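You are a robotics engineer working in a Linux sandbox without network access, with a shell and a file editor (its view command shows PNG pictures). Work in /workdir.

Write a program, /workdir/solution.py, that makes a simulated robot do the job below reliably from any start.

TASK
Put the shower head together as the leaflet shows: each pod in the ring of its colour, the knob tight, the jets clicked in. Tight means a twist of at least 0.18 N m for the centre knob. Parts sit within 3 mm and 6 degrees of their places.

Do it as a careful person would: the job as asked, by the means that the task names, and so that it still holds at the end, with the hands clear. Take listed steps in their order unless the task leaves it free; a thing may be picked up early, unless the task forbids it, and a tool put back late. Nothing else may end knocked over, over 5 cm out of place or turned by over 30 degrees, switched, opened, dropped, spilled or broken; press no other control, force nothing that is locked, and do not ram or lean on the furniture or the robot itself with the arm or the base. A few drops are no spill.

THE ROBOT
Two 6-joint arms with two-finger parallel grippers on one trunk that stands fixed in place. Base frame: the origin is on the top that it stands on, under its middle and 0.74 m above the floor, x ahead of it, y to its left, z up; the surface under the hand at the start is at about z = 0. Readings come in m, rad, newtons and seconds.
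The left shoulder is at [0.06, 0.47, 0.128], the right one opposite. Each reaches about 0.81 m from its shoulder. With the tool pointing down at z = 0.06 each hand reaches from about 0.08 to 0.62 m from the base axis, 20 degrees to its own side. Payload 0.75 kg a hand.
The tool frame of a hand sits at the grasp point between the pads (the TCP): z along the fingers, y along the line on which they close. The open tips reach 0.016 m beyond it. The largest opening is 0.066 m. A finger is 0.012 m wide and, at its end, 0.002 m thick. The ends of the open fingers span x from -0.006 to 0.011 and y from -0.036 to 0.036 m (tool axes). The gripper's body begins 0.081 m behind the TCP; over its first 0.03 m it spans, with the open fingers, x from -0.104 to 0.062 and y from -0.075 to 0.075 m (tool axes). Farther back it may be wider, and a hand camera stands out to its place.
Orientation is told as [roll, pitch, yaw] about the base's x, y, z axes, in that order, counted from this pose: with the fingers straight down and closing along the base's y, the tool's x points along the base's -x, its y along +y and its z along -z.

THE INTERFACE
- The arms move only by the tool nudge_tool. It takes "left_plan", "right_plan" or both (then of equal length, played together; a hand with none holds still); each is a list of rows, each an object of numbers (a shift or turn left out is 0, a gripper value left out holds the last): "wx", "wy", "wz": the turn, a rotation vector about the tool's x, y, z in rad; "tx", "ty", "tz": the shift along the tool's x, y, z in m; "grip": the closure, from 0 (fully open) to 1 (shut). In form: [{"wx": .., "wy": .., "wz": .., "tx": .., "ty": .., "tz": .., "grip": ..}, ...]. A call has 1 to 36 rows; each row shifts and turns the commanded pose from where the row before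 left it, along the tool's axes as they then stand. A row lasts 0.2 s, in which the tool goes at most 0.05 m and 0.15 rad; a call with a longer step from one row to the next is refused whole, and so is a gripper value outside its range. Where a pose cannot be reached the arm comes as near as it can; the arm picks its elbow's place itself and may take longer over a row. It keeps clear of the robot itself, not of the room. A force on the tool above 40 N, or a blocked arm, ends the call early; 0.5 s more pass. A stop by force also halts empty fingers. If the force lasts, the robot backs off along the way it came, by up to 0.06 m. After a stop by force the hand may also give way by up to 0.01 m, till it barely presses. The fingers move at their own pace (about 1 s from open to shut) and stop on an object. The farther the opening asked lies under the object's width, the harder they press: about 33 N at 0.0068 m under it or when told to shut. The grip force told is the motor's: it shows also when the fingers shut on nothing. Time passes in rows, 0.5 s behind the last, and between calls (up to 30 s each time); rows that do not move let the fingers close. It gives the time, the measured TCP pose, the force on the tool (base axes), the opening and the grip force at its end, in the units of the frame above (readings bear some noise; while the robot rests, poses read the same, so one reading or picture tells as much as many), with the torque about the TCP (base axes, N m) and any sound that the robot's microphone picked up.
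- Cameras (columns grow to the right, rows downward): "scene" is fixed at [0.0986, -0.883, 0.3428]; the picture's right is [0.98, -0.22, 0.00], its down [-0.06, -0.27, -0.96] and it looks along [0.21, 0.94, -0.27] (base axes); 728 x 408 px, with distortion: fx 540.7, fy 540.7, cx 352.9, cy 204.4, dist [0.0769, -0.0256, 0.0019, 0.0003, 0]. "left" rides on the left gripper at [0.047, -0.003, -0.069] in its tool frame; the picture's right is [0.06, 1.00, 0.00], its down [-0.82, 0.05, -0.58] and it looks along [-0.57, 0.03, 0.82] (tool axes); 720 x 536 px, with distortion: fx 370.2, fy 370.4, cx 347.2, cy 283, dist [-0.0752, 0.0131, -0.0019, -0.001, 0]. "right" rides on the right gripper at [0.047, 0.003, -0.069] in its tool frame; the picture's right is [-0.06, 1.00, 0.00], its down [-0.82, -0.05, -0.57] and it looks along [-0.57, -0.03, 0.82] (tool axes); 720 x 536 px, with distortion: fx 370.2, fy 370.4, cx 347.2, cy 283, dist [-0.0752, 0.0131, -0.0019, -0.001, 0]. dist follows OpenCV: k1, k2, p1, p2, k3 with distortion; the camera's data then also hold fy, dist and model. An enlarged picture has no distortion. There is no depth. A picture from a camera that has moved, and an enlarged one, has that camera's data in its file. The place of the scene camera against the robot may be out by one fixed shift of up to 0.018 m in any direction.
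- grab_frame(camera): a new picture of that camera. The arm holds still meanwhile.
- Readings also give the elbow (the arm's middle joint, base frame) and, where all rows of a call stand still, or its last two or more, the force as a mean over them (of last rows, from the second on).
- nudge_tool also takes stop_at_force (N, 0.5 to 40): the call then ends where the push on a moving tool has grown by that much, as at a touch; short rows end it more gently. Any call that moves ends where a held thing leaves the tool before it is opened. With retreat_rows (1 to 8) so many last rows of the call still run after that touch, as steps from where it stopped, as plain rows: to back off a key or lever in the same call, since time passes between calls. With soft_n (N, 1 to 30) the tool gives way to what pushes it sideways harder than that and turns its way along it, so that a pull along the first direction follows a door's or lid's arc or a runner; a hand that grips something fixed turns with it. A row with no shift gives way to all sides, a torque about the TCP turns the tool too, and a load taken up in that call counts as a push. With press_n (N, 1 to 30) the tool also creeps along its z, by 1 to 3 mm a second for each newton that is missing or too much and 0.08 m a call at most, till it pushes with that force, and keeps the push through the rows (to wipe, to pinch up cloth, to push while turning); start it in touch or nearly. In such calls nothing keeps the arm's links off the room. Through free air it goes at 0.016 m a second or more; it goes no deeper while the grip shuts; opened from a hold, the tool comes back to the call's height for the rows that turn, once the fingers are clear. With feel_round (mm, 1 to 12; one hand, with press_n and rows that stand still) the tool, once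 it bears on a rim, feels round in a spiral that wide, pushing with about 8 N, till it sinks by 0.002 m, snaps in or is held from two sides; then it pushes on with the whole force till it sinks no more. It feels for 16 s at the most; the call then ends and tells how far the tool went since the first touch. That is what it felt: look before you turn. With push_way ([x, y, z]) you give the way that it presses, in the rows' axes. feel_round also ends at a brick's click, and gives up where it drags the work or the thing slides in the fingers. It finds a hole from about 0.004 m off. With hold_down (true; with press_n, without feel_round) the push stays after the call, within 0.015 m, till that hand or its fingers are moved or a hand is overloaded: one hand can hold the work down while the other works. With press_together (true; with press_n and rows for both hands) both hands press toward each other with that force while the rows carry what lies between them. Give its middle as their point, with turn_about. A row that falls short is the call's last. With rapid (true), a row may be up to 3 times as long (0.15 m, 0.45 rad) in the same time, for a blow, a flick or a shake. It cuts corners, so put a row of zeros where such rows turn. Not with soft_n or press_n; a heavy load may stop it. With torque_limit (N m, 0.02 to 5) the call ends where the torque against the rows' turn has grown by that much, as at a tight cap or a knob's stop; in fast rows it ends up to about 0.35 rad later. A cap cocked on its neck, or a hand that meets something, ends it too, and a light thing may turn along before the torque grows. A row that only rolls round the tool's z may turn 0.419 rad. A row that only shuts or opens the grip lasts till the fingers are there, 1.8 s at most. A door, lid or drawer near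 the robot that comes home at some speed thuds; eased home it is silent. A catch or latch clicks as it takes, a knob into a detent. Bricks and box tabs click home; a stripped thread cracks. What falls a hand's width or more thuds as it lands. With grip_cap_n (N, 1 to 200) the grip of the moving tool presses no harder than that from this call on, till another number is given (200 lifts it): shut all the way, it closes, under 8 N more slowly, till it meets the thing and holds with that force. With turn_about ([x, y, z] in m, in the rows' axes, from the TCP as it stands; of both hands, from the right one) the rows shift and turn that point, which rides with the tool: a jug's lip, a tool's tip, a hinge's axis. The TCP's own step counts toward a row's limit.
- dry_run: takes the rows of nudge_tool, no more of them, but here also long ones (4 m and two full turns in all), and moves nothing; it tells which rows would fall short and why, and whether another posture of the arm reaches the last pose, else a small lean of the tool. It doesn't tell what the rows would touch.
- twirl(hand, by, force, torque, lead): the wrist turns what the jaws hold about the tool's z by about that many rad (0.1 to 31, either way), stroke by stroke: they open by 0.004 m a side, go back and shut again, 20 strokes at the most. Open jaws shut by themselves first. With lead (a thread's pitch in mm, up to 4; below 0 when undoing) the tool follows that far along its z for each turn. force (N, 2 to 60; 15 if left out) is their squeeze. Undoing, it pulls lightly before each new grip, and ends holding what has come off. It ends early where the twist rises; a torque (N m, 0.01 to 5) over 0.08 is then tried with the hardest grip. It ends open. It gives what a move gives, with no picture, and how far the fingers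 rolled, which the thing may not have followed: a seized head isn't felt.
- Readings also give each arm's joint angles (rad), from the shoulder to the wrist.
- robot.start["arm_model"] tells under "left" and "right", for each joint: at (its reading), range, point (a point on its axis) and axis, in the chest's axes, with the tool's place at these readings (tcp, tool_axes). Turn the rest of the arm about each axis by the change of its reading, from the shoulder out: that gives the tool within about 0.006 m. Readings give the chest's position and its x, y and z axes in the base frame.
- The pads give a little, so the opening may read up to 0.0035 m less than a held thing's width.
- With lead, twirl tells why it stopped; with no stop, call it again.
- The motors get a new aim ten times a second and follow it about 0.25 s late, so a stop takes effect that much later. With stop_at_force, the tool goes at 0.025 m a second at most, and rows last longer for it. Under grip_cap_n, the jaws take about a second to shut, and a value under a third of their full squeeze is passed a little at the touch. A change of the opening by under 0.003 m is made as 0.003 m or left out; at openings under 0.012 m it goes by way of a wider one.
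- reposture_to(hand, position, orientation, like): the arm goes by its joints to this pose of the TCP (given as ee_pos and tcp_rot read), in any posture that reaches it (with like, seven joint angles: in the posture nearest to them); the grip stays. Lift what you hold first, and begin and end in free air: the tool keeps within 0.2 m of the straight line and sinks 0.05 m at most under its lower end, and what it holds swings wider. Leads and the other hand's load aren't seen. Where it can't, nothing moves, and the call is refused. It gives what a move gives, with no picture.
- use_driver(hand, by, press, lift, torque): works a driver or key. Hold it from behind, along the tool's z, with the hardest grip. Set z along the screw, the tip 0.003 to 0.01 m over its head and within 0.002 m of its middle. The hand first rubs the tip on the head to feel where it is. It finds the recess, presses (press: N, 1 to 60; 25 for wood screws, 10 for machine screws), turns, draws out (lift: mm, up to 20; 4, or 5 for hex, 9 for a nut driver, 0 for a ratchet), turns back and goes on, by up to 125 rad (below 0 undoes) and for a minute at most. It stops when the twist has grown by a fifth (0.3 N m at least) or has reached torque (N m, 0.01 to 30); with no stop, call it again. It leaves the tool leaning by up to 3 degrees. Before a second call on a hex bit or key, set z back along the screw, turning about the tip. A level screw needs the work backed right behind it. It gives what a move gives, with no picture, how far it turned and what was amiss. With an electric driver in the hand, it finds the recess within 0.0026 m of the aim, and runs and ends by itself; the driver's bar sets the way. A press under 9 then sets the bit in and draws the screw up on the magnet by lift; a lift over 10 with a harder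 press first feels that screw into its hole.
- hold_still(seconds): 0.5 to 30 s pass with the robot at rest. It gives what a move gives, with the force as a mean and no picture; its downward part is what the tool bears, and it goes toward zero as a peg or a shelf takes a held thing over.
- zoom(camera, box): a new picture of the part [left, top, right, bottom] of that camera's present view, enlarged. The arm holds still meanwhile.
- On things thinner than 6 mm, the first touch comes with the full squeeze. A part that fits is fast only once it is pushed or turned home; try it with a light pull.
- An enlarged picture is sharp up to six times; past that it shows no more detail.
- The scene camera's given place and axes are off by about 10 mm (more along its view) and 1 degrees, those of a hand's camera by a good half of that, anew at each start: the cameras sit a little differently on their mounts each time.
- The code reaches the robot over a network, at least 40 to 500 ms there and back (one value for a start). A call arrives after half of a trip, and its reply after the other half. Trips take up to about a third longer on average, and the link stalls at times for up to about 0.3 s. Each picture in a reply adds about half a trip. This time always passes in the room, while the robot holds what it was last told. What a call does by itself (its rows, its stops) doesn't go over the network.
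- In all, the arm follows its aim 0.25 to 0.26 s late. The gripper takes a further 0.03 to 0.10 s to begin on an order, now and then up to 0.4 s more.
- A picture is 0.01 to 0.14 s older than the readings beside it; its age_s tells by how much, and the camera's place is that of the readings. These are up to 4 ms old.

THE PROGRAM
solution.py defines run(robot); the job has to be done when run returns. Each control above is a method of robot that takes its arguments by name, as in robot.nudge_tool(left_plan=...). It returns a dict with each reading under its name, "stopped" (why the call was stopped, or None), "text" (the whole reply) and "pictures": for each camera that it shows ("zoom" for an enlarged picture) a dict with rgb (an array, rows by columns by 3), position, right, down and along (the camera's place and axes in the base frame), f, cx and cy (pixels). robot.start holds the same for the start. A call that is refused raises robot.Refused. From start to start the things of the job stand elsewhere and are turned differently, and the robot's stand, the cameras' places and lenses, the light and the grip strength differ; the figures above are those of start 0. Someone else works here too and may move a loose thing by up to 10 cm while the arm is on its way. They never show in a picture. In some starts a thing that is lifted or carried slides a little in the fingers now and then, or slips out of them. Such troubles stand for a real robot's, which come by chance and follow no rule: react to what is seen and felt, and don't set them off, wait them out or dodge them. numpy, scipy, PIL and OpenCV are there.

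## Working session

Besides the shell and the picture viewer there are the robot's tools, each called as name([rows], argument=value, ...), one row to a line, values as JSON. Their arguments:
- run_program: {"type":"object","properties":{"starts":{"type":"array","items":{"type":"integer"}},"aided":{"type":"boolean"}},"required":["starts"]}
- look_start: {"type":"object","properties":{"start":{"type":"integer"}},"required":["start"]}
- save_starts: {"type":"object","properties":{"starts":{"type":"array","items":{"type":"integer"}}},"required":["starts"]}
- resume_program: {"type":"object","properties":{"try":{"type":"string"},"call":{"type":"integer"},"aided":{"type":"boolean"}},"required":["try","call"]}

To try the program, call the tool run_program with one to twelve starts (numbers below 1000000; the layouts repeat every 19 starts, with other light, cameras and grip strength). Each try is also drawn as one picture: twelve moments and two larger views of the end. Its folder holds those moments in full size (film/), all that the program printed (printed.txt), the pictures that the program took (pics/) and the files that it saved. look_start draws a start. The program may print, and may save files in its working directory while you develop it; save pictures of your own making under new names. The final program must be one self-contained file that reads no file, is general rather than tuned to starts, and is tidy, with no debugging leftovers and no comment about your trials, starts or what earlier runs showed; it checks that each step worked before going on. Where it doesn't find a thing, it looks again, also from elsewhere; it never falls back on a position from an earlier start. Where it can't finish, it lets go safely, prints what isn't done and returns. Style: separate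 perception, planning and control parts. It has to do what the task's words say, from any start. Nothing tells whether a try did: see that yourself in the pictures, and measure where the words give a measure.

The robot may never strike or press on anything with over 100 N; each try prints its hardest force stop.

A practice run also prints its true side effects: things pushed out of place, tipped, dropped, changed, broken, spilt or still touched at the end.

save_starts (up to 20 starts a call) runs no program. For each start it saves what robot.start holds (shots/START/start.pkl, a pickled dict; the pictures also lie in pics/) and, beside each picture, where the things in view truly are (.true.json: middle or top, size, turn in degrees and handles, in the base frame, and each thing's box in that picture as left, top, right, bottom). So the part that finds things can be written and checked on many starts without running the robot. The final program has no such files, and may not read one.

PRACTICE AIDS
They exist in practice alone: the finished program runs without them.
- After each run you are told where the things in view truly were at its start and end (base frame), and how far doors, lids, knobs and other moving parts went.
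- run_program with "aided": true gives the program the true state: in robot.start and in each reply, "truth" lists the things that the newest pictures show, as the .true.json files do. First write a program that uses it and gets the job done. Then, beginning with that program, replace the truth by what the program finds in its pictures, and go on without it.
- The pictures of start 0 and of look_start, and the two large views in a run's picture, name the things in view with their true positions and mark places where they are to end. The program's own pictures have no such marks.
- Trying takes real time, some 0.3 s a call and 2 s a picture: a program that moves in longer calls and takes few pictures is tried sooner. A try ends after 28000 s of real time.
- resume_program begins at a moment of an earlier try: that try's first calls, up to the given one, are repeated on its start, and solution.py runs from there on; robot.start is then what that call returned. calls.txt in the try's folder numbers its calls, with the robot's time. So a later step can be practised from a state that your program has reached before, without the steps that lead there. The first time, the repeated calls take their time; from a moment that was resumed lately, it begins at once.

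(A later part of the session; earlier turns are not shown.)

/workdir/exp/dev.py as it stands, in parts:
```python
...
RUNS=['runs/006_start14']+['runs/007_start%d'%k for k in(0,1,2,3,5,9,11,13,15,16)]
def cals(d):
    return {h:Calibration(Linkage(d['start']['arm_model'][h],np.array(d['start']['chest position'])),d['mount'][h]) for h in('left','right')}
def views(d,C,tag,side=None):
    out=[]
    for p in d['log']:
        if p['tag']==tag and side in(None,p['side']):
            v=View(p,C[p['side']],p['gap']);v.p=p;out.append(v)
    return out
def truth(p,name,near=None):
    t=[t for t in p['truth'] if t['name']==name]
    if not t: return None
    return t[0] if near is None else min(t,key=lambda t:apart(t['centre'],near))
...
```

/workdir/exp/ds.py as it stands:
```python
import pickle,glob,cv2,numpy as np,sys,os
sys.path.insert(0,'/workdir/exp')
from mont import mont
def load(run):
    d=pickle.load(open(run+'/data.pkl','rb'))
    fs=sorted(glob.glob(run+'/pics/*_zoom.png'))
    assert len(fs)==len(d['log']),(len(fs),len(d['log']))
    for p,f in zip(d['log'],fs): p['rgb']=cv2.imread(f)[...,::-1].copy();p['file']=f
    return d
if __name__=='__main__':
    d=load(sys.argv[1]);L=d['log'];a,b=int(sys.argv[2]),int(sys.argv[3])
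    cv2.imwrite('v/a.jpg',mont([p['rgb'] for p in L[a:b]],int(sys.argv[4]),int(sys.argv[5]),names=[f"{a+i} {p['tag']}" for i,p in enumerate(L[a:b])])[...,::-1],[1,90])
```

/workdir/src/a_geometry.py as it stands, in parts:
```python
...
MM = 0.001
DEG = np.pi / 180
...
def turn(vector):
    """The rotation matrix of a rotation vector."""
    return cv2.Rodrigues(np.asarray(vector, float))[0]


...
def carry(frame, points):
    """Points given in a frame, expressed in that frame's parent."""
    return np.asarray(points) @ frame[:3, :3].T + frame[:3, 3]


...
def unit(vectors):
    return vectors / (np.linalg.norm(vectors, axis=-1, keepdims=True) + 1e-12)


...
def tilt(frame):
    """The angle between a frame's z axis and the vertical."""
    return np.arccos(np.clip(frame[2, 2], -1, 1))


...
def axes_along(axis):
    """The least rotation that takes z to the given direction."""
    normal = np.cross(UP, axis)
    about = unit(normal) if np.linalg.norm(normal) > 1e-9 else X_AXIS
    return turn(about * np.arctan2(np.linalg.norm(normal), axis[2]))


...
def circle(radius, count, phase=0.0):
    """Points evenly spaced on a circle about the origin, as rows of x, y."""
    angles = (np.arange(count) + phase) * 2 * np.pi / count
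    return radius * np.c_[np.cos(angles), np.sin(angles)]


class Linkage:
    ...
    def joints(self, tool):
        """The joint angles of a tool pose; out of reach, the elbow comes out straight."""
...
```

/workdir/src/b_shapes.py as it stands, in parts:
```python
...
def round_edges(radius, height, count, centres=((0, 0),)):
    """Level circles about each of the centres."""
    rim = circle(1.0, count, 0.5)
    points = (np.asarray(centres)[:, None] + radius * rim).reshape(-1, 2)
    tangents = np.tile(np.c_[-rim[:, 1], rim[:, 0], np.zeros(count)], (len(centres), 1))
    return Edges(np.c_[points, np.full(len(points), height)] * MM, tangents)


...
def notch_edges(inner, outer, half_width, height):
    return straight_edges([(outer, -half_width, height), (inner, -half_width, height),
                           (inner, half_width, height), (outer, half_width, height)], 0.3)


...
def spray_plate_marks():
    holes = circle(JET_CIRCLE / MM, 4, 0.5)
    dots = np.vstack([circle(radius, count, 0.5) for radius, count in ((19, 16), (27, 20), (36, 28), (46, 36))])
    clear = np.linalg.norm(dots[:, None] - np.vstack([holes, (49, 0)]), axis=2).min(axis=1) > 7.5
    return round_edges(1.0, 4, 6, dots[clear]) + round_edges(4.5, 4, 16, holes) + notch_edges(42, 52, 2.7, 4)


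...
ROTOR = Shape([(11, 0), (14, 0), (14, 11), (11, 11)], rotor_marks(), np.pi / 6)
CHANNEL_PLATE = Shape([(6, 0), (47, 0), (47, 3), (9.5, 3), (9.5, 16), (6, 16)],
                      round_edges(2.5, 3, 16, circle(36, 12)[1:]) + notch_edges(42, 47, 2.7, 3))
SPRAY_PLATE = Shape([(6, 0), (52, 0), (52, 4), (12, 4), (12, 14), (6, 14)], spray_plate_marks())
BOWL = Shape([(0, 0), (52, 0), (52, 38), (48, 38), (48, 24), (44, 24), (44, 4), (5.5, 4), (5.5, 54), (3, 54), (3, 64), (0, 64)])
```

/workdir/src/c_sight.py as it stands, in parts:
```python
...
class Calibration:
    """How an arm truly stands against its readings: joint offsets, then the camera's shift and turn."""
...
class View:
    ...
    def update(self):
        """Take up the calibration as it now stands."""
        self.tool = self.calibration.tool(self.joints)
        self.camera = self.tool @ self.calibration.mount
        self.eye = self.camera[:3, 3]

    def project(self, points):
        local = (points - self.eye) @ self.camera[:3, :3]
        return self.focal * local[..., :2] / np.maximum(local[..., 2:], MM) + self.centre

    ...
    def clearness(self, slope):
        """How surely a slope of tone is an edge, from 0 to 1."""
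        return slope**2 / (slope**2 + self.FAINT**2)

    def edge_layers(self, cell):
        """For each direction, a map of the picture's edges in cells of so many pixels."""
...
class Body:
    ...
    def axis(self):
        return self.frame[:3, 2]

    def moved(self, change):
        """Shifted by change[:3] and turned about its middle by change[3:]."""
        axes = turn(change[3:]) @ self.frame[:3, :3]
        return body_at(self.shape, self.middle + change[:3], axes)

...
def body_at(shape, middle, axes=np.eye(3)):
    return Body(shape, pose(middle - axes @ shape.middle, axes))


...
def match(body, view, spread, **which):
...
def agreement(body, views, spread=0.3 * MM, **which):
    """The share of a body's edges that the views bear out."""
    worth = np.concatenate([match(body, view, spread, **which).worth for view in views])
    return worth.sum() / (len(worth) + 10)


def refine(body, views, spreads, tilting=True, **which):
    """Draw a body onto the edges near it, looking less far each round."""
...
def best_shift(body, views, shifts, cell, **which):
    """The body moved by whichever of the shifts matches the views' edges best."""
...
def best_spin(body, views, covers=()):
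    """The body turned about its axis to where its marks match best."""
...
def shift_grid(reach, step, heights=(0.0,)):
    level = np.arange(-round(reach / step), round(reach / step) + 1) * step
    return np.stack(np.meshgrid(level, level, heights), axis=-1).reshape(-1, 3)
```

View /workdir/v/a.jpg

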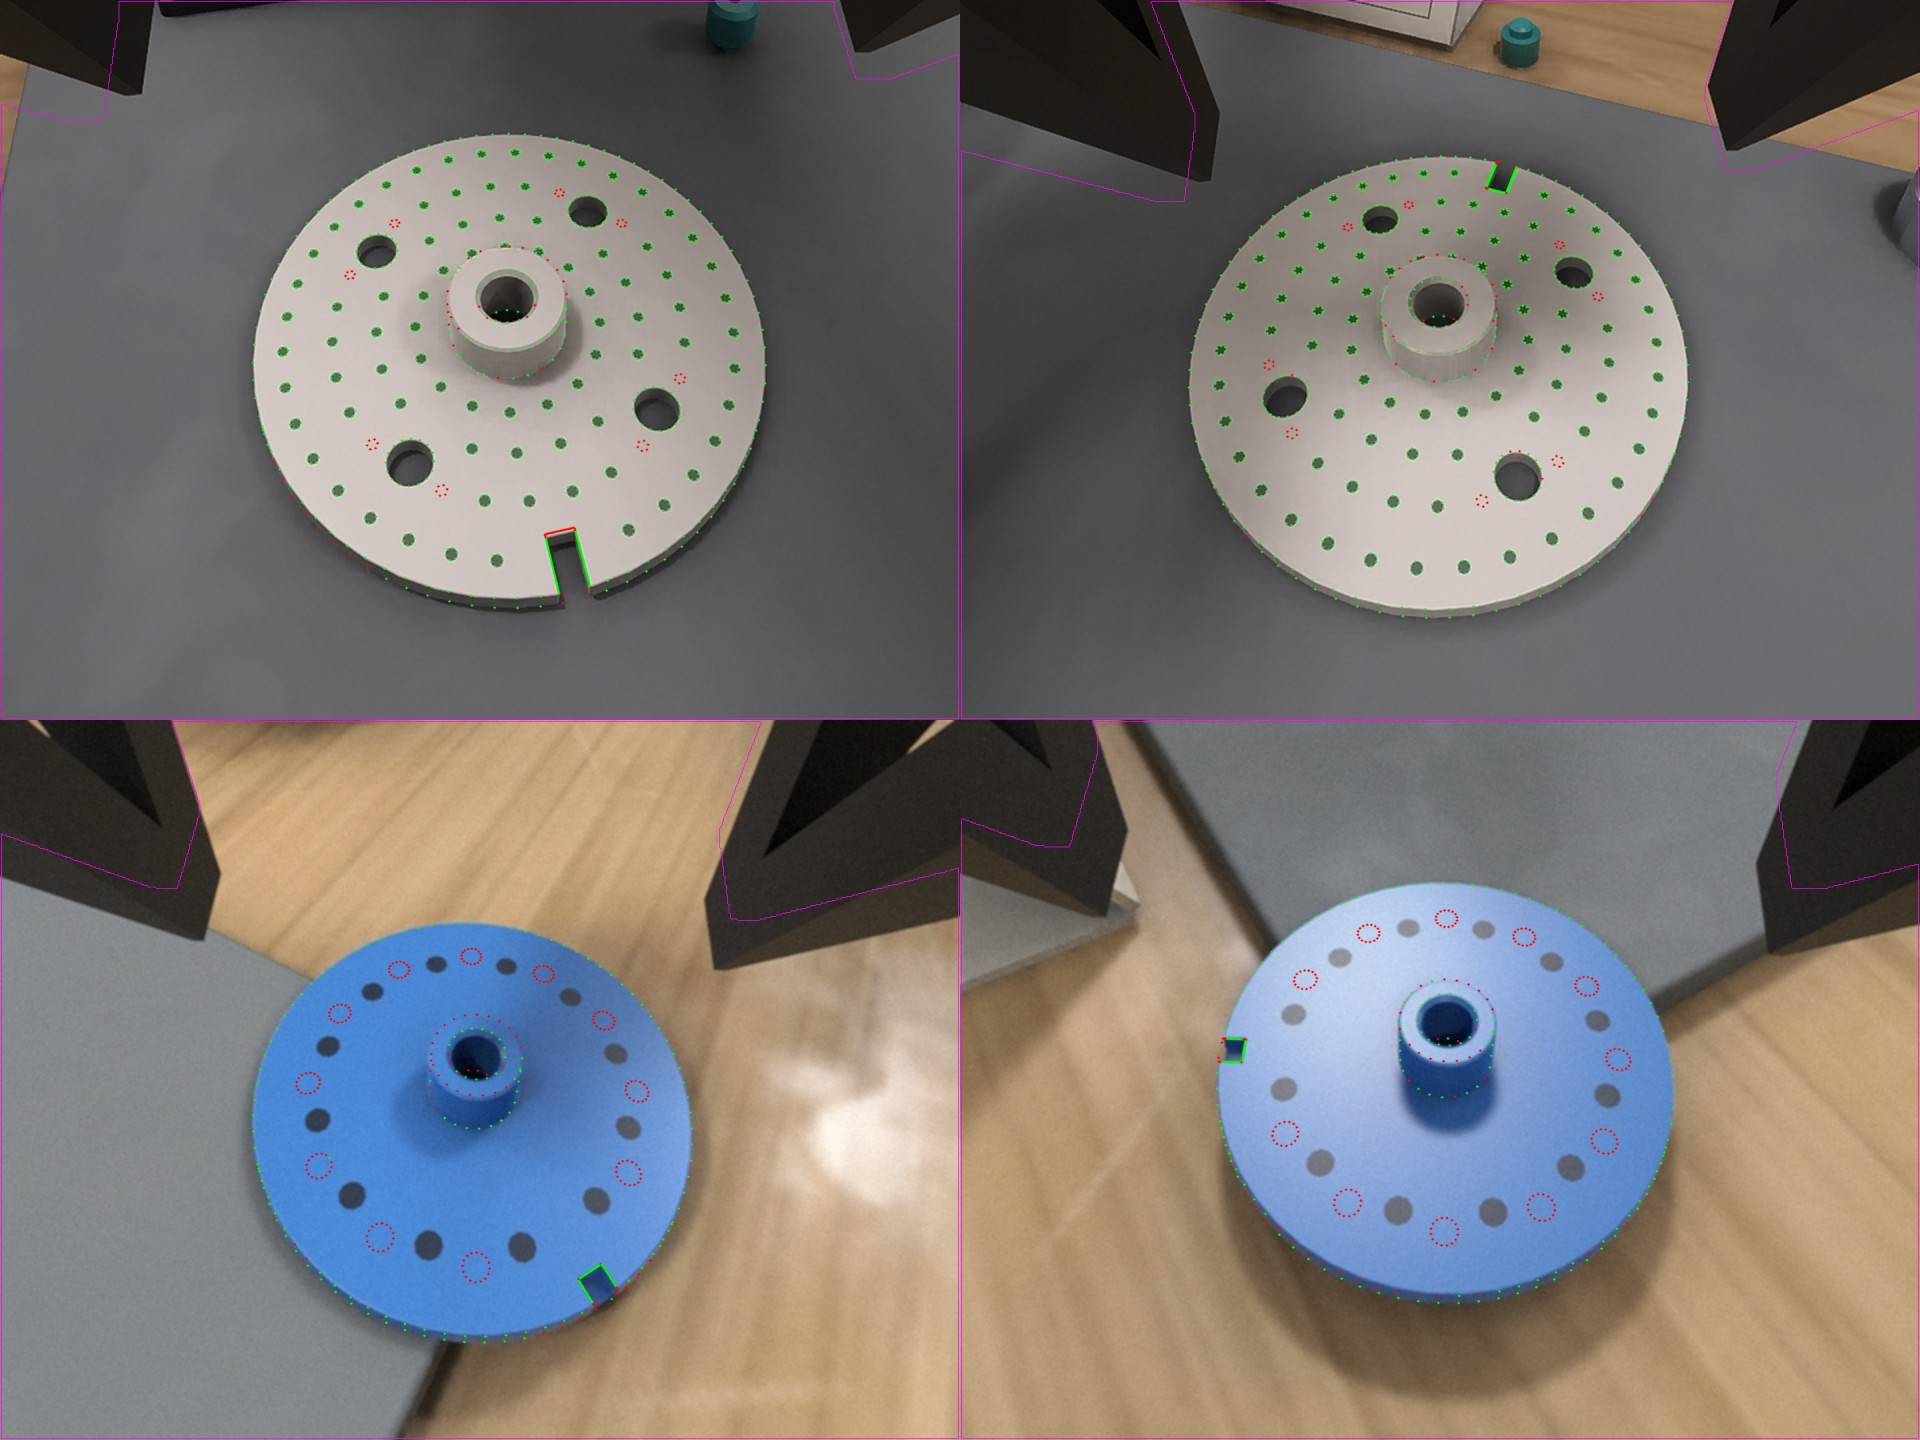

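```bash
cd /workdir && python3 - <<'EOF'
s=open('src/b_shapes.py').read()
s=s.replace("circle(36, 12)[1:]","circle(36, 12, 0.5)").replace("> 7.5","> 8.7").replace("notch_edges(42, 52, 2.7, 4)","notch_edges(42.5, 52, 2.7, 4)")
open('src/b_shapes.py','w').write(s)
EOF
cat > src/d_calib.py <<'EOF'


# =============================================================================
# Perception: calibrating the arms on the two plates
# =============================================================================

BOARD_TOP = 12 * MM


def fit_plate_alone(shape, view, near, doubt):
    """A plate's pose as one view has it, however far that view's own pose may be out."""
    ray = unit(near - view.eye)
    shifts = shift_grid(doubt, 1.5 * MM) @ axes_along(ray).T
    slants = [np.eye(3)] + [turn(np.r_[way, 0]) for way in circle(11 * DEG, 6)]
    guesses = [best_shift(body_at(shape, near + ray * depth, slant), [view], shifts, 1.5 * MM, marks=False)
               for depth in np.arange(-0.03, 0.031, 0.006) for slant in slants]
    fits = []
    for guess in sorted(guesses, key=lambda body: -body.score)[:4]:
        body = refine(guess, [view], (3, 2, 2, 1.5, 1, 1, 0.7, 0.5), marks=False)
        body = refine(best_spin(body, [view]), [view], (0.7, 0.5, 0.5, 0.3, 0.3, 0.2))
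        body.score = agreement(body, [view])
        fits.append(body)
    return max(fits, key=lambda body: body.score)


def adjust(sightings, level=()):
    """Fit the arms' errors and the plates' poses to (view, plate as that view has it) pairs.

    Plates in `level` are taken to lie flat.  Returns the plates and each sighting's misfit.
    """
    calibrations = list(dict.fromkeys(view.calibration for view, _ in sightings))
    guesses = {body.shape: body for _, body in reversed(sightings)}
    matches = [match(body, view, 0.25 * MM) for view, body in sightings]

    def apply(values):
        for k, calibration in enumerate(calibrations):
            calibration.errors = values[12 * k:12 * k + 12]
        for view, _ in sightings:
            view.update()
        changes = values[12 * len(calibrations):].reshape(-1, 6)
        return {shape: body.moved(change) for (shape, body), change in zip(guesses.items(), changes)}

    def view_misses(plates):
        return [found.misses(plates[body.shape].frame) / MM / np.sqrt(found.worth.sum())
                for found, (_, body) in zip(matches, sightings)]

    def misses(values):
        plates = apply(values)
        doubts = [0.01 * calibration.errors / Calibration.SPREAD for calibration in calibrations]
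        for shape in level:
            height = plates[shape].frame[2, 3]
            doubts.append(0.01 * np.r_[plates[shape].axis[:2] / (0.1 * DEG), min(height, height - BOARD_TOP, key=abs) / MM])
        return np.concatenate(view_misses(plates) + doubts)

    start = np.concatenate([calibration.errors for calibration in calibrations] + [np.zeros(6 * len(guesses))])
    plates = apply(least_squares(misses, start, x_scale=0.01, diff_step=None, max_nfev=30).x)
    return plates, np.array([np.linalg.norm(miss) * MM for miss in view_misses(plates)])
EOF
cat > exp/t2.py <<'EOF'
from dev import *
out={}
for r in RUNS:
    t0=time.time();d=load(r);C=cals(d);S=[];print(r)
    for tag,Sh in(('spray plate',SPRAY_PLATE),('channel plate',CHANNEL_PLATE)):
        s=[(v,fit_plate_alone(Sh,v,np.array(truth(v.p,tag)['centre']),0.04)) for v in views(d,C,tag)]
        P,m=adjust(s);b=P[Sh];t=truth(s[0][0].p,tag)
        print('  ',np.array([b.score for v,b in s]),'mis',m*1000,'tilt %.2f/%d'%(tilt(b.frame)/DEG,t['tilt']),(b.middle-t['centre'])*1000)
        S+=[(v,b) for v,_ in s]
        if Sh is SPRAY_PLATE: sp=b
    v=views(d,C,'tie')[0];b=fit_plate_alone(SPRAY_PLATE,v,sp.middle,0.05);S.append((v,b))
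    P,m=adjust(S,level=[SPRAY_PLATE]);print('   tie %.2f'%b.score,m[-1]*1000,m.max()*1000,[( (P[Sh].middle-truth(v.p,tag)['centre'])*1000,round(tilt(P[Sh].frame)/DEG,2)) for (v,_),tag,Sh in((S[0],'spray plate',SPRAY_PLATE),(S[8],'channel plate',CHANNEL_PLATE))],'%.0fs'%(time.time()-t0))
    out[r]=dict(err={h:C[h].errors for h in C},plates={'spray plate':P[SPRAY_PLATE].frame,'channel plate':P[CHANNEL_PLATE].frame})
    for h in C: print('   ',h,C[h].errors/np.r_[[DEG]*6,[MM]*3,[DEG]*3])
pickle.dump(out,open('exp/cals.pkl','wb'))
EOF
python3 exp/t2.py
```

```text
runs/006_start14
   [0.89 0.89 0.88 0.89 0.88 0.89 0.88 0.89] mis [0.13 0.12 0.1  0.13 0.12 0.12 0.11 0.14] tilt 0.18/0 [-3.81 -1.21  1.85]
   [0.4  0.34 0.38 0.36 0.34 0.33 0.39 0.32] mis [0.35 0.53 1.88 1.29 1.98 1.6  0.35 1.6 ] tilt 0.45/0 [ 7.62  7.   -3.64]
   tie 0.71 0.14811971304450802 0.25056730975746094 [(array([-3.27, -2.79,  1.  ]), np.float64(0.09)), (array([ 3.32, -2.24,  1.58]), np.float64(0.23))] 11s
    left [ -1.2    0.41  -0.75   2.22  -0.8    1.96   2.06   0.69 -12.59  -0.07  -0.21   0.12]
    right [-0.26 -0.23  0.17 -0.52  1.03 -1.73  7.9   1.99 -6.41 -0.1   0.22 -0.12]
runs/007_start0
   [0.89 0.89 0.9  0.89 0.89 0.9  0.89 0.9 ] mis [0.18 0.11 0.12 0.11 0.15 0.13 0.13 0.15] tilt 0.97/0 [ 4.15 -7.21  7.07]
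   [0.37 0.36 0.4  0.36 0.37 0.42 0.37 0.39] mis [0.17 0.18 0.18 0.2  0.2  0.17 0.18 0.18] tilt 0.05/0 [ 3.65  1.93 -1.92]
   tie 0.84 0.14291046365040608 0.18693517203815727 [(array([-0.37, -2.54,  1.24]), np.float64(0.13)), (array([ 1.74, -2.57,  0.71]), np.float64(0.3))] 11s
    left [-0.58 -0.09  0.13  0.63 -1.02 -2.1  -3.06 -0.59  2.08 -0.25 -0.12 -0.13]
    right [ 0.93 -0.05  0.01 -3.07  0.15  0.97 -7.85  1.54 10.02 -0.37  0.27  0.05]
runs/007_start1
   [0.89 0.87 0.88 0.86 0.87 0.86 0.87 0.88] mis [0.11 0.13 0.11 0.13 0.13 0.13 0.12 0.12] tilt 0.66/0 [-3.03  5.89  2.56]
   [0.39 0.36 0.31 0.35 0.38 0.4  0.37 0.4 ] mis [0.16 0.18 0.17 0.21 0.17 0.18 0.2  0.19] tilt 1.38/0 [5.57 7.58 8.55]
   tie 0.71 0.12091541673012929 0.198802121174815 [(array([0.41, 0.42, 2.54]), np.float64(0.58)), (array([0.48, 1.83, 3.88]), np.float64(0.72))] 10s
    left [-1.09  0.12 -0.79  3.22  1.21  3.21 -3.3   3.62 10.02  0.62 -0.37  0.18]
    right [-1.02 -0.47 -0.03  2.36  0.49  0.93  2.01  1.33  4.31 -0.06 -0.25  0.05]
runs/007_start2
   [0.84 0.84 0.83 0.83 0.82 0.83 0.82 0.84] mis [0.17 0.17 0.17 0.15 0.16 0.15 0.18 0.16] tilt 0.21/0 [-12.47   2.    -2.16]
   [0.37 0.36 0.39 0.39 0.4  0.36 0.36 0.36] mis [0.23 0.21 0.19 0.25 0.2  0.25 0.2  0.25] tilt 12.53/13 [-6.12 -6.78 -9.05]
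   tie 0.76 0.14898972414539538 0.2531906716088381 [(array([-6.69, -5.56, -3.14]), np.float64(0.38)), (array([-4.12, -5.21, -4.25]), np.float64(12.94))] 11s
    left [ 0.33 -0.15  0.92 -2.66 -0.72 -1.6  12.24 -0.12 -3.19 -0.38  0.51 -0.1 ]
    right [-1.47  0.04  0.67  0.92  2.07 -3.5   8.79  2.23 -2.36  0.21 -0.38 -0.23]
runs/007_start3
   [0.86 0.87 0.86 0.87 0.87 0.88 0.85 0.85] mis [0.15 0.18 0.19 0.26 0.13 0.19 0.16 0.14] tilt 0.16/0 [-4.    3.89 -1.44]
   [0.37 0.38 0.38 0.36 0.39 0.42 0.36 0.39] mis [10.54  8.64  8.18 12.09 10.17 11.69 13.59 11.82] tilt 32.87/0 [ 47.63 108.46 -42.82]
   tie 0.00 0.0 0.2889777072583827 [(array([-4.04,  4.02, -1.04]), np.float64(0.12)), (array([ 24.82,  66.21, -42.42]), np.float64(32.77))] 13s
    left [ 12.4   -2.13   9.94   0.31  -7.83  52.3  -39.73  -1.3   83.95  -3.37   8.41   3.29]
    right [ 0.02 -0.06  0.34  1.49 -0.14 -0.86 -6.33  1.71 -0.62 -0.07 -0.38 -0.07]
runs/007_start5
   [0.82 0.8  0.8  0.79 0.81 0.78 0.78 0.81] mis [0.19 0.22 0.16 0.17 0.18 0.19 0.26 0.18] tilt 0.69/0 [2.89 0.75 4.78]
   [0.41 0.36 0.41 0.35 0.4  0.39 0.36 0.39] mis [0.16 0.18 0.18 0.22 0.2  0.17 0.22 0.18] tilt 0.59/0 [7.1  4.42 4.16]
   tie 0.77 0.12108949843415627 0.2068346941991502 [(array([ 3.22, -0.23,  2.94]), np.float64(0.41)), (array([3.87, 0.99, 3.19]), np.float64(0.44))] 11s
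    left [-0.72 -0.52  0.37  2.2  -1.42 -4.73  0.06  9.01 -7.27 -0.59  0.67 -0.35]
    right [-0.14 -0.46  0.07  0.05 -0.65  0.75  0.52 -2.21  4.67 -0.3  -0.28  0.06]
runs/007_start9
   [0.87 0.87 0.87 0.88 0.88 0.88 0.86 0.88] mis [0.13 0.18 0.12 0.12 0.12 0.11 0.17 0.12] tilt 0.12/0 [13.29 -2.06 -0.19]
   [0.39 0.37 0.37 0.36 0.39 0.4  0.37 0.41] mis [0.17 0.15 0.2  0.16 0.15 0.2  0.21 0.19] tilt 1.02/0 [ 0.07 -2.04  6.11]
   tie 0.83 0.13618163777121342 0.18666560349520747 [(array([9.79, 3.26, 0.73]), np.float64(0.07)), (array([4.52, 4.32, 1.49]), np.float64(0.48))] 11s
    left [ 0.93 -0.14 -0.09 -0.46  0.11  3.88  6.71 -3.24 -8.2   0.19 -0.8   0.26]
    right [ 0.83  0.02 -0.16 -0.86 -3.24 -2.27  4.5  -0.66 -4.47  0.23 -0.13 -0.14]
runs/007_start11
   [0.9  0.89 0.89 0.88 0.89 0.89 0.87 0.89] mis [0.11 0.12 0.1  0.11 0.11 0.11 0.14 0.13] tilt 0.22/0 [-8.21  8.4   2.69]
   [0.38 0.38 0.35 0.38 0.4  0.42 0.39 0.36] mis [0.2  0.18 0.22 0.16 0.31 0.26 0.17 0.18] tilt 12.69/12 [-5.81  7.93  9.99]
   tie 0.86 0.12312213342811704 0.24844475375692424 [(array([-3.62,  2.62,  5.3 ]), np.float64(0.48)), (array([-8.58,  4.02,  5.38]), np.float64(12.34))] 12s
    left [ -0.71  -0.09  -0.73   3.42   4.28   2.8  -11.43  -2.65   0.87  -0.58   0.1    0.2 ]
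    right [-1.01 -1.15  0.44  3.36  0.6   2.97 -1.4  -0.1  -2.53  0.36 -0.51  0.19]
runs/007_start13
   [0.86 0.82 0.85 0.85 0.87 0.84 0.83 0.85] mis [0.14 0.19 0.35 0.29 0.21 0.27 0.15 0.15] tilt 0.21/0 [14.69  3.59 -0.44]
   [0.41 0.36 0.4  0.34 0.37 0.4  0.37 0.41] mis [0.25 0.23 0.28 0.2  1.42 0.24 0.24 0.32] tilt 0.31/0 [ -7.18 -11.06  -1.82]
   tie 0.71 0.17727313836702713 0.26287791271843325 [(array([14.63,  3.72, -0.84]), np.float64(0.16)), (array([ 6.  ,  3.78, -0.59]), np.float64(0.26))] 11s
    left [ 2.66 -0.13  0.27 -4.35 -0.25  3.04 -1.26  0.02  0.2   0.65  1.01  0.19]
    right [-0.01  0.45 -0.34  1.29 -4.27  1.87 -3.29  4.05 -0.14  0.05  0.11  0.09]
runs/007_start15
   [0.85 0.84 0.84 0.84 0.85 0.84 0.83 0.85] mis [0.15 0.16 0.14 0.15 0.14 0.14 0.16 0.16] tilt 0.26/0 [ 2.05  0.28 -2.89]
   [0.38 0.39 0.41 0.37 0.38 0.4  0.38 0.38] mis [0.15 0.16 0.14 0.17 0.15 0.19 0.17 0.15] tilt 0.41/0 [9.78 3.54 2.17]
   tie 0.78 0.1287122638720196 0.17780368645902603 [(array([ 3.98, -2.42, -0.27]), np.float64(0.05)), (array([ 6.1 , -1.19,  0.76]), np.float64(0.26))] 12s
    left [-0.95  0.07 -0.13  1.63 -2.06 -1.9  -9.63  2.22  9.5  -0.16  0.79 -0.13]
    right [-0.44  0.    0.15  0.19 -0.96 -0.51 -4.24 -1.3   6.07  0.58 -0.09 -0.03]
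runs/007_start16
   [0.87 0.88 0.88 0.88 0.87 0.87 0.87 0.87] mis [0.12 0.12 0.13 0.11 0.16 0.14 0.12 0.12] tilt 0.43/0 [-3.72  5.49 -1.6 ]
   [0.41 0.39 0.37 0.39 0.38 0.37 0.39 0.42] mis [0.15 0.19 0.23 0.16 0.28 0.2  0.2  0.15] tilt 12.32/12 [1.99 2.69 5.3 ]
   tie 0.80 0.1436214802306776 0.21864907705990674 [(array([ 2.15, -0.4 ,  1.8 ]), np.float64(0.48)), (array([1.44, 2.04, 3.9 ]), np.float64(12.17))] 10s
    left [-0.13 -0.51 -0.11  1.06  0.2  -0.45  2.51 -3.28 -2.98 -0.67 -0.5  -0.01]
    right [-1.15 -0.4  -0.02  2.37  0.11  0.72 -1.2  -3.77 -0.43 -0.14  0.18  0.07]
```

```bash
cd /workdir && cat > exp/rz.py <<'EOF'
from dev import *
def accumulate(pairs,rs,zs,centre=(0,0),n=40):
    A=np.zeros((len(zs),len(rs)));N=0
    for v,F in pairs:
        e=v.edge_layers(1) if False else None
        gx,gy=(cv2.Sobel(v.tones,cv2.CV_32F,*o,scale=1/8) for o in((1,0),(0,1)))
        R,Z=np.meshgrid(rs*MM,zs*MM)
        for a in np.random.rand()*6+np.arange(n)*2*np.pi/n:
            P=np.stack([R*np.cos(a)+centre[0]*MM,R*np.sin(a)+centre[1]*MM,Z],-1);T=np.array([-np.sin(a),np.cos(a),0])*1e-4
            u=v.project(carry(F,P));t=unit(v.project(carry(F,P+T))-u);nn=t[...,::-1]*(1,-1)
            def sl(k):
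                w=(u+k*nn).astype(np.float32);X,Y=(cv2.remap(g,w,None,1) for g in(gx,gy))
                return np.linalg.norm(X*nn[...,:1]+Y*nn[...,1:],axis=-1),np.linalg.norm(X*t[...,:1]+Y*t[...,1:],axis=-1)
            s,c=sl(0);s1=sl(1)[0];s2=sl(-1)[0]
            A+=v.clearness(np.maximum(s-1.5*c,0))*(s>=np.maximum(s1,s2))
    return A/len(pairs)/n
def plot(A,rs,zs,shape=None,px=16,title=''):
    k=px*(rs[1]-rs[0]);im=cv2.resize(np.clip(A/A.max()*255,0,255).astype(np.uint8)[::-1],None,fx=k,fy=k,interpolation=1);im=cv2.applyColorMap(im,cv2.COLORMAP_INFERNO)
    f=lambda r,z:(int((r-rs[0])*px+k/2),int((zs[-1]-z)*px+k/2))
    if shape is not None:
        for r,z in shape.profile/MM: cv2.circle(im,f(r,z),4,(255,255,0),1)
    pk=(A==ndimage.maximum_filter(A,7))&(A>0.35*A.max())
    L=sorted([(A[i,j],rs[j],zs[i]) for i,j in zip(*np.nonzero(pk))])[::-1][:16]
    print(title,' '.join('(%.2f,%.2f):%.2f'%(r,z,a) for a,r,z in L))
    cv2.putText(im,title,(3,14),0,.5,(255,255,255),1)
    return im
def stack(ims):
    w=max(i.shape[1] for i in ims);return np.vstack([np.pad(i,((0,4),(0,w-i.shape[1]),(0,0)),constant_values=90) for i in ims])
def hstack(ims):
    w=max(i.shape[0] for i in ims);return np.hstack([np.pad(i,((0,w-i.shape[0]),(0,4),(0,0)),constant_values=90) for i in ims])
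if __name__=='__main__':
    ims=[]
    for tag,Sh in(('spray plate',SPRAY_PLATE),('channel plate',CHANNEL_PLATE)):
        pairs=[]
        for r in (RUNS[0],RUNS[1],RUNS[7]):
            d=load(r);C=cals(d)
            for v in views(d,C,tag):
                b=fit_plate_alone(Sh,v,np.array(truth(v.p,tag)['centre']),0.04)
                if Sh is SPRAY_PLATE: b=refine(b,[v],[.2]*3,outline=False)
                pairs.append((v,b.frame))
        rs=np.arange(3,55,.1);zs=np.arange(-2,19,.1)
        ims.append(plot(accumulate(pairs,rs,zs),rs,zs,Sh,title=tag))
        # plan view
        g=np.arange(-55,55,.125)*MM;X,Y=np.meshgrid(g,g);h=4 if Sh is SPRAY_PLATE else 3
        M=np.median([cv2.remap(v.rgb,v.project(carry(F,np.stack([X,Y,X*0+h*MM],-1))).astype(np.float32),None,1) for v,F in pairs],0).astype(np.uint8)
        cv2.imwrite('v/plan_%s.png'%tag[:2],M[...,::-1])
        if Sh is SPRAY_PLATE:
            r2=np.arange(2,7,.05);z2=np.arange(-2,6,.05);plot(accumulate(pairs,r2,z2,(24.04,24.04)),r2,z2,title='hole')
            r2=np.arange(.5,2,.05);z2=np.arange(3,5,.05);plot(accumulate(pairs,r2,z2,circle(36,28,.5)[0]),r2,z2,title='dot')
    cv2.imwrite('v/a.jpg',hstack([stack(ims),cv2.imread('v/plan_ch.png')]))
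EOF
python3 exp/rz.py
```

```text
spray plate (51.90,3.70):0.91 (5.20,12.90):0.84 (6.40,13.80):0.57 (6.30,14.70):0.44 (12.00,13.40):0.43 (5.40,0.90):0.42 (11.50,13.90):0.36 (5.00,16.10):0.36
hole (4.30,3.80):0.91 (4.25,0.40):0.37
dot (1.00,4.10):1.00
channel plate (47.00,3.00):0.77 (5.20,14.40):0.47 (9.80,14.60):0.38 (9.70,15.70):0.35 (6.10,15.90):0.35 (10.00,3.70):0.27
```

View /workdir/v/a.jpg

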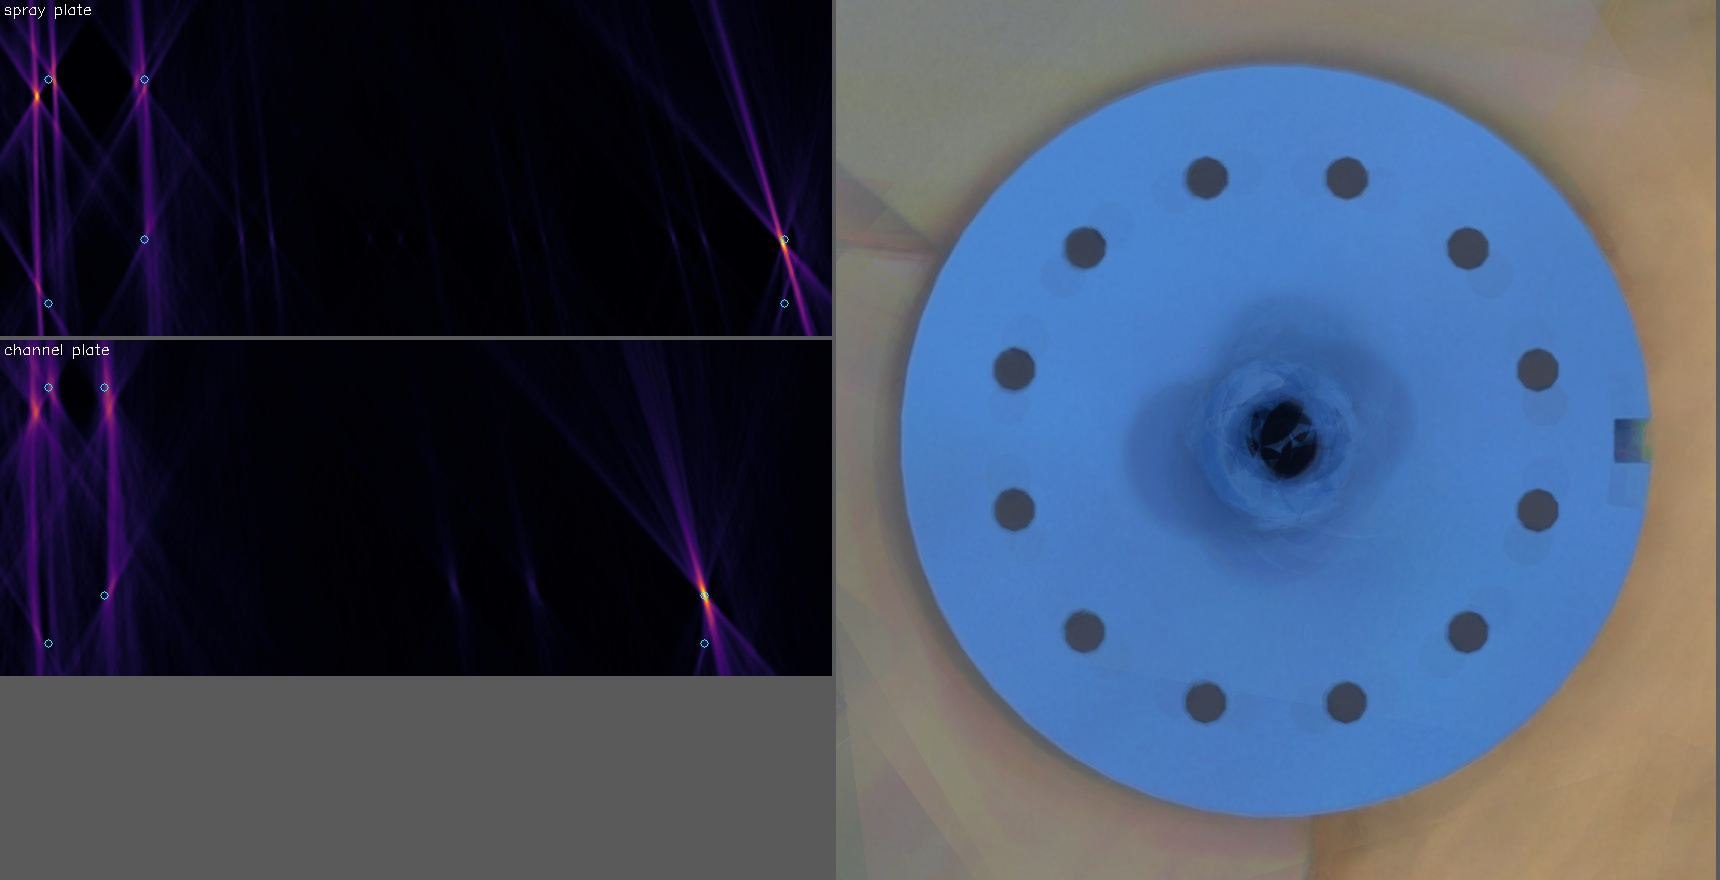

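```bash
cd /workdir && python3 - <<'EOF'
s=open('src/b_shapes.py').read()
s=s.replace("round_edges(1.0, 4, 6, dots[clear]) + round_edges(4.5, 4, 16, holes)","round_edges(1.0, 4.2, 6, dots[clear]) + round_edges(4.3, 4, 16, holes)")
s=s.replace("[(6, 0), (52, 0), (52, 4), (12, 4), (12, 14), (6, 14)]","[(6.3, 0), (51.9, 0), (51.9, 4), (12, 4), (12, 13.5), (11.5, 14), (6.4, 14), (5.2, 13), (5.2, 1.1)]")
s=s.replace("[(6, 0), (47, 0), (47, 3), (9.5, 3), (9.5, 16), (6, 16)]","[(6.3, 0), (46.9, 0), (46.9, 4), (10, 4), (10, 15.5), (9.5, 16), (6.4, 16), (5.2, 15), (5.2, 1.1)]")
s=s.replace("round_edges(2.5, 3, 16, circle(36, 12, 0.5)) + notch_edges(42, 47, 2.7, 3)","round_edges(2.55, 4.2, 20, circle(34, 12, 0.5)) + notch_edges(42.3, 47, 2.7, 4)")
open('src/b_shapes.py','w').write(s)
s=open('exp/rz.py').read()
s=s.replace("if Sh is SPRAY_PLATE: b=refine","b=refine").replace("h=4 if Sh is SPRAY_PLATE else 3","h=4")
s=s.replace("    cv2.imwrite('v/a.jpg',h","""        else:
            r2=np.arange(1.5,3.5,.05);z2=np.arange(3,5,.05);plot(accumulate(pairs,r2,z2,circle(34,12,.5)[0]),r2,z2,title='dot')
    cv2.imwrite('v/a.jpg',h""")
open('exp/rz.py','w').write(s)
EOF
python3 exp/rz.py; python3 exp/t2.py | grep -v "left\|right"
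```

```text
spray plate (51.90,3.90):0.91 (5.20,13.10):0.85 (6.40,14.10):0.57 (52.40,2.30):0.46 (6.30,14.90):0.44 (12.00,13.60):0.43 (5.40,1.20):0.42 (11.50,14.00):0.36 (5.00,16.20):0.36 (52.80,0.90):0.34
hole (4.30,4.00):0.91 (4.30,0.45):0.36
dot (1.00,4.20):1.00
channel plate (47.20,3.80):0.79 (5.30,15.00):0.78 (6.30,16.20):0.52 (9.90,15.30):0.43 (10.00,4.10):0.34 (9.40,16.00):0.34 (5.30,1.30):0.31
dot (2.60,4.25):0.86
runs/006_start14
   [0.91 0.93 0.9  0.91 0.93 0.91 0.92 0.92] mis [0.11 0.09 0.07 0.11 0.1  0.1  0.09 0.12] tilt 0.20/0 [-3.81 -1.21  1.68]
   [0.78 0.8  0.79 0.75 0.78 0.79 0.82 0.79] mis [0.16 0.15 0.14 0.15 0.16 0.15 0.13 0.17] tilt 0.60/0 [10.48  6.42  6.47]
   tie 0.74 0.13101122217322866 0.16014458324332917 [(array([-3.39, -2.37,  1.36]), np.float64(0.11)), (array([ 3.27, -3.57,  1.08]), np.float64(0.14))] 12s
runs/007_start0
   [0.91 0.93 0.92 0.92 0.94 0.92 0.93 0.93] mis [0.16 0.07 0.1  0.08 0.12 0.1  0.11 0.13] tilt 0.98/0 [ 4.15 -7.2   6.95]
   [0.79 0.85 0.85 0.86 0.85 0.84 0.85 0.81] mis [0.17 0.15 0.14 0.13 0.14 0.14 0.14 0.15] tilt 0.17/0 [ 3.8   1.75 -3.02]
   tie 0.89 0.11148274528943096 0.1779901036667059 [(array([-0.67, -2.17,  1.11]), np.float64(0.1)), (array([ 1.84, -2.81, -0.6 ]), np.float64(0.17))] 12s
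runs/007_start1
   [0.9  0.92 0.9  0.9  0.91 0.89 0.91 0.9 ] mis [0.08 0.11 0.09 0.11 0.12 0.1  0.1  0.09] tilt 0.61/0 [-3.02  5.89  2.4 ]
   [0.81 0.85 0.77 0.83 0.78 0.8  0.84 0.81] mis [0.13 0.14 0.15 0.18 0.15 0.14 0.17 0.14] tilt 1.11/0 [5.59 7.65 7.65]
   tie 0.73 0.11739084613639975 0.1737648579411481 [(array([-0.06,  1.2 ,  2.37]), np.float64(0.55)), (array([0.54, 2.1 , 2.74]), np.float64(0.4))] 11s
runs/007_start2
   [0.86 0.87 0.85 0.85 0.84 0.86 0.86 0.86] mis [0.15 0.15 0.15 0.13 0.15 0.12 0.17 0.15] tilt 0.25/0 [-12.48   2.01  -2.32]
   [0.84 0.84 0.86 0.85 0.83 0.81 0.84 0.82] mis [0.18 0.15 0.15 0.17 0.13 0.14 0.13 0.21] tilt 12.62/13 [ -6.38  -6.87 -11.19]
   tie 0.82 0.12758227097492278 0.292058666104531 [(array([-7.31, -4.74, -3.45]), np.float64(0.42)), (array([-4.22, -5.44, -5.29]), np.float64(13.04))] 11s
runs/007_start3
   [0.89 0.91 0.87 0.89 0.91 0.9  0.89 0.87] mis [0.12 0.17 0.18 0.24 0.11 0.18 0.14 0.12] tilt 0.16/0 [-4.04  3.86 -1.91]
   [0.8  0.85 0.82 0.78 0.81 0.85 0.85 0.81] mis [11.04  7.16  9.42 28.06  8.19  8.9   7.51 10.62] tilt 39.11/0 [ -66.41    6.45 -247.99]
   tie 0.00 0.0 0.2742266656825779 [(array([-4.04,  3.94, -1.46]), np.float64(0.13)), (array([ -47.87,   21.3 , -247.96]), np.float64(38.99))] 14s
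runs/007_start5
   [0.83 0.83 0.81 0.81 0.83 0.8  0.81 0.84] mis [0.18 0.22 0.15 0.16 0.18 0.17 0.25 0.17] tilt 0.69/0 [2.93 0.75 5.06]
   [0.86 0.86 0.83 0.85 0.83 0.83 0.85 0.83] mis [0.12 0.13 0.15 0.18 0.18 0.14 0.15 0.12] tilt 0.36/0 [6.78 3.89 3.39]
   tie 0.85 0.09782257046323428 0.21137963350991487 [(array([2.71, 0.58, 2.89]), np.float64(0.36)), (array([3.86, 0.94, 1.92]), np.float64(0.18))] 12s
runs/007_start9
   [0.9  0.91 0.89 0.9  0.92 0.9  0.9  0.91] mis [0.1  0.16 0.09 0.09 0.08 0.09 0.15 0.09] tilt 0.11/0 [13.28 -2.06 -0.36]
   [0.83 0.86 0.8  0.85 0.83 0.85 0.86 0.83] mis [0.12 0.14 0.18 0.13 0.11 0.16 0.18 0.15] tilt 0.81/0 [ 0.   -2.09  5.71]
   tie 0.88 0.10126557355010803 0.16715465437960478 [(array([9.4 , 3.83, 0.73]), np.float64(0.14)), (array([4.49, 4.4 , 0.64]), np.float64(0.18))] 12s
runs/007_start11
   [0.91 0.93 0.91 0.9  0.93 0.91 0.91 0.92] mis [0.08 0.09 0.07 0.08 0.08 0.09 0.12 0.1 ] tilt 0.26/0 [-8.2   8.39  2.54]
   [0.84 0.86 0.83 0.84 0.84 0.85 0.85 0.83] mis [0.16 0.12 0.14 0.12 0.23 0.19 0.12 0.13] tilt 13.36/12 [-5.65  7.82  9.75]
   tie 0.90 0.09126057721092401 0.22671796991465187 [(array([-3.96,  3.16,  5.27]), np.float64(0.56)), (array([-8.27,  4.21,  4.05]), np.float64(12.93))] 12s
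runs/007_start13
   [0.88 0.86 0.87 0.87 0.9  0.86 0.86 0.88] mis [0.12 0.18 0.34 0.28 0.2  0.25 0.14 0.13] tilt 0.16/0 [14.65  3.57 -0.66]
   [0.84 0.85 0.83 0.84 0.79 0.85 0.87 0.83] mis [0.17 0.14 0.14 0.14 0.13 0.12 0.15 0.16] tilt 0.25/0 [ -7.16 -10.66  -2.55]
   tie 0.75 0.15139679997264638 0.266664386525586 [(array([14.  ,  4.86, -0.79]), np.float64(0.12)), (array([ 5.75,  3.79, -1.68]), np.float64(0.14))] 11s
runs/007_start15
   [0.87 0.89 0.86 0.86 0.89 0.86 0.87 0.88] mis [0.13 0.14 0.12 0.13 0.13 0.12 0.14 0.14] tilt 0.27/0 [ 2.07  0.31 -2.77]
   [0.82 0.86 0.83 0.87 0.83 0.84 0.85 0.81] mis [0.12 0.14 0.13 0.11 0.12 0.14 0.15 0.12] tilt 0.34/0 [9.85 3.63 1.41]
   tie 0.85 0.09946396704269089 0.1482962401028015 [(array([ 3.63, -1.76, -0.16]), np.float64(0.04)), (array([ 6.07, -1.22, -0.06]), np.float64(0.16))] 11s
runs/007_start16
   [0.89 0.92 0.9  0.9  0.91 0.89 0.9  0.9 ] mis [0.09 0.09 0.11 0.09 0.14 0.12 0.09 0.09] tilt 0.41/0 [-3.71  5.47 -1.77]
   [0.84 0.87 0.86 0.87 0.83 0.82 0.87 0.84] mis [0.14 0.13 0.19 0.14 0.28 0.19 0.14 0.13] tilt 12.53/12 [2.02 2.6  5.58]
   tie 0.85 0.10460801605638327 0.23222210843197078 [(array([1.66, 0.26, 2.06]), np.float64(0.47)), (array([1.36, 1.88, 2.86]), np.float64(12.33))] 11s
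```

```bash
cd /workdir && python3 - <<'EOF'
s=open('src/b_shapes.py').read()
s=s.replace("(46.9, 0), (46.9, 4)","(47.1, 0), (47.1, 4)").replace("round_edges(2.55,","round_edges(2.6,").replace("(6.4, 16), (5.2, 15), (5.2, 1.1)","(6.4, 16), (5.25, 15), (5.25, 1.2)")
open('src/b_shapes.py','w').write(s)
EOF
sed -n 1,60p exp/kin.py; cat > exp/t3.py <<'EOF'
from dev import *
D={}
for r in RUNS:
    d=load(r);C=cals(d);o={}
    for tag,Sh in(('spray plate',SPRAY_PLATE),('channel plate',CHANNEL_PLATE)):
        L=[];idx=[i for i,p in enumerate(d['log']) if p['tag']==tag]
        for i,v in zip(idx,views(d,C,tag)):
            t=truth(v.p,tag);b=fit_plate_alone(Sh,v,np.array(t['centre']),0.04);m=match(b,v,.25*MM,outline=False)
            pr=d['log'][i-1];qp=v.calibration.linkage.joints(pr['reading']) if pr['side']==v.p['side'] else v.joints
            L.append(dict(q=v.joints,f=v.focal,c=v.centre,pts=m.points,pix=m.pixels,n=m.normals,w=m.worth,frame=b.frame,t=t,qp=qp,age=v.p['age_s'],dq=v.joints-v.calibration.linkage.joints(v.p['reading']),own=np.linalg.norm(m.misses(b.frame))/np.sqrt(m.worth.sum())))
        o[tag]=L
    D[r]=(o,d['start'],d['mount'])
pickle.dump(D,open('exp/m.pkl','wb'))
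EOF
python3 exp/t3.py
```

```text
import pickle,numpy as np
from scipy.spatial.transform import Rotation as Rot
from scipy.optimize import least_squares
np.set_printoptions(precision=2,suppress=True,linewidth=220)
AX=np.array([[0,0,1],[0,1,0],[0,1,0],[0,0,1],[0,1,0],[0,0,1.]])
PT=np.array([[0,0,0],[0,0,0],[.05955,0,.3],[.05955,0,.5],[.05955,0,.6],[.05955,0,.7]])
TCP=np.array([.05955,0,.7998])
def fk(q,h='right',full=False):
    s=1 if h=='right' else -1
    R=np.eye(3);t=np.array([.06,-.47*s,.128]);P=[];A=[]
    for j in range(6):
        a=AX[j]*[1,1,s];P.append(t+R@PT[j]);A.append(R@a)
        Rj=Rot.from_rotvec(a*q[j]).as_matrix()
        t=t+R@(PT[j]-Rj@PT[j]);R=R@Rj
    if full: return t+R@TCP,R,np.array(P),np.array(A)
    return t+R@TCP,R
def ik(p,R,q,h='right'):
    q=np.array(q,float)
    for i in range(20):
        pp,RR,P,A=fk(q,h,True)
        e=np.r_[p-pp,Rot.from_matrix(R@RR.T).as_rotvec()]
        J=np.hstack([np.cross(A,pp-P),A]).T
        q+=np.linalg.solve(J.T@J+1e-7*np.eye(6),J.T@e)
        if abs(e).max()<1e-6:break
    return q
def q6(q): return np.array(q)[[0,1,3,4,5,6]]
def rot(e): return Rot.from_euler('xyz',e).as_matrix()@np.diag([-1.,1,-1])
def grav(q,h='right'):
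    p,R,P,A=fk(q,h,True)
    c=[((P[1]+P[2])/2,0.8,1),((P[2]+P[3])/2,0.35,2),((P[3]+P[4])/2,0.4,3),(p-R[:,2]*0.16,0.15,4),(p-R[:,2]*0.1,0.5,5)]
    return np.array([sum(A[j]@np.cross(x-P[j],[0,0,-9.81*m]) for x,m,k in c if k>=j) for j in range(6)])
```

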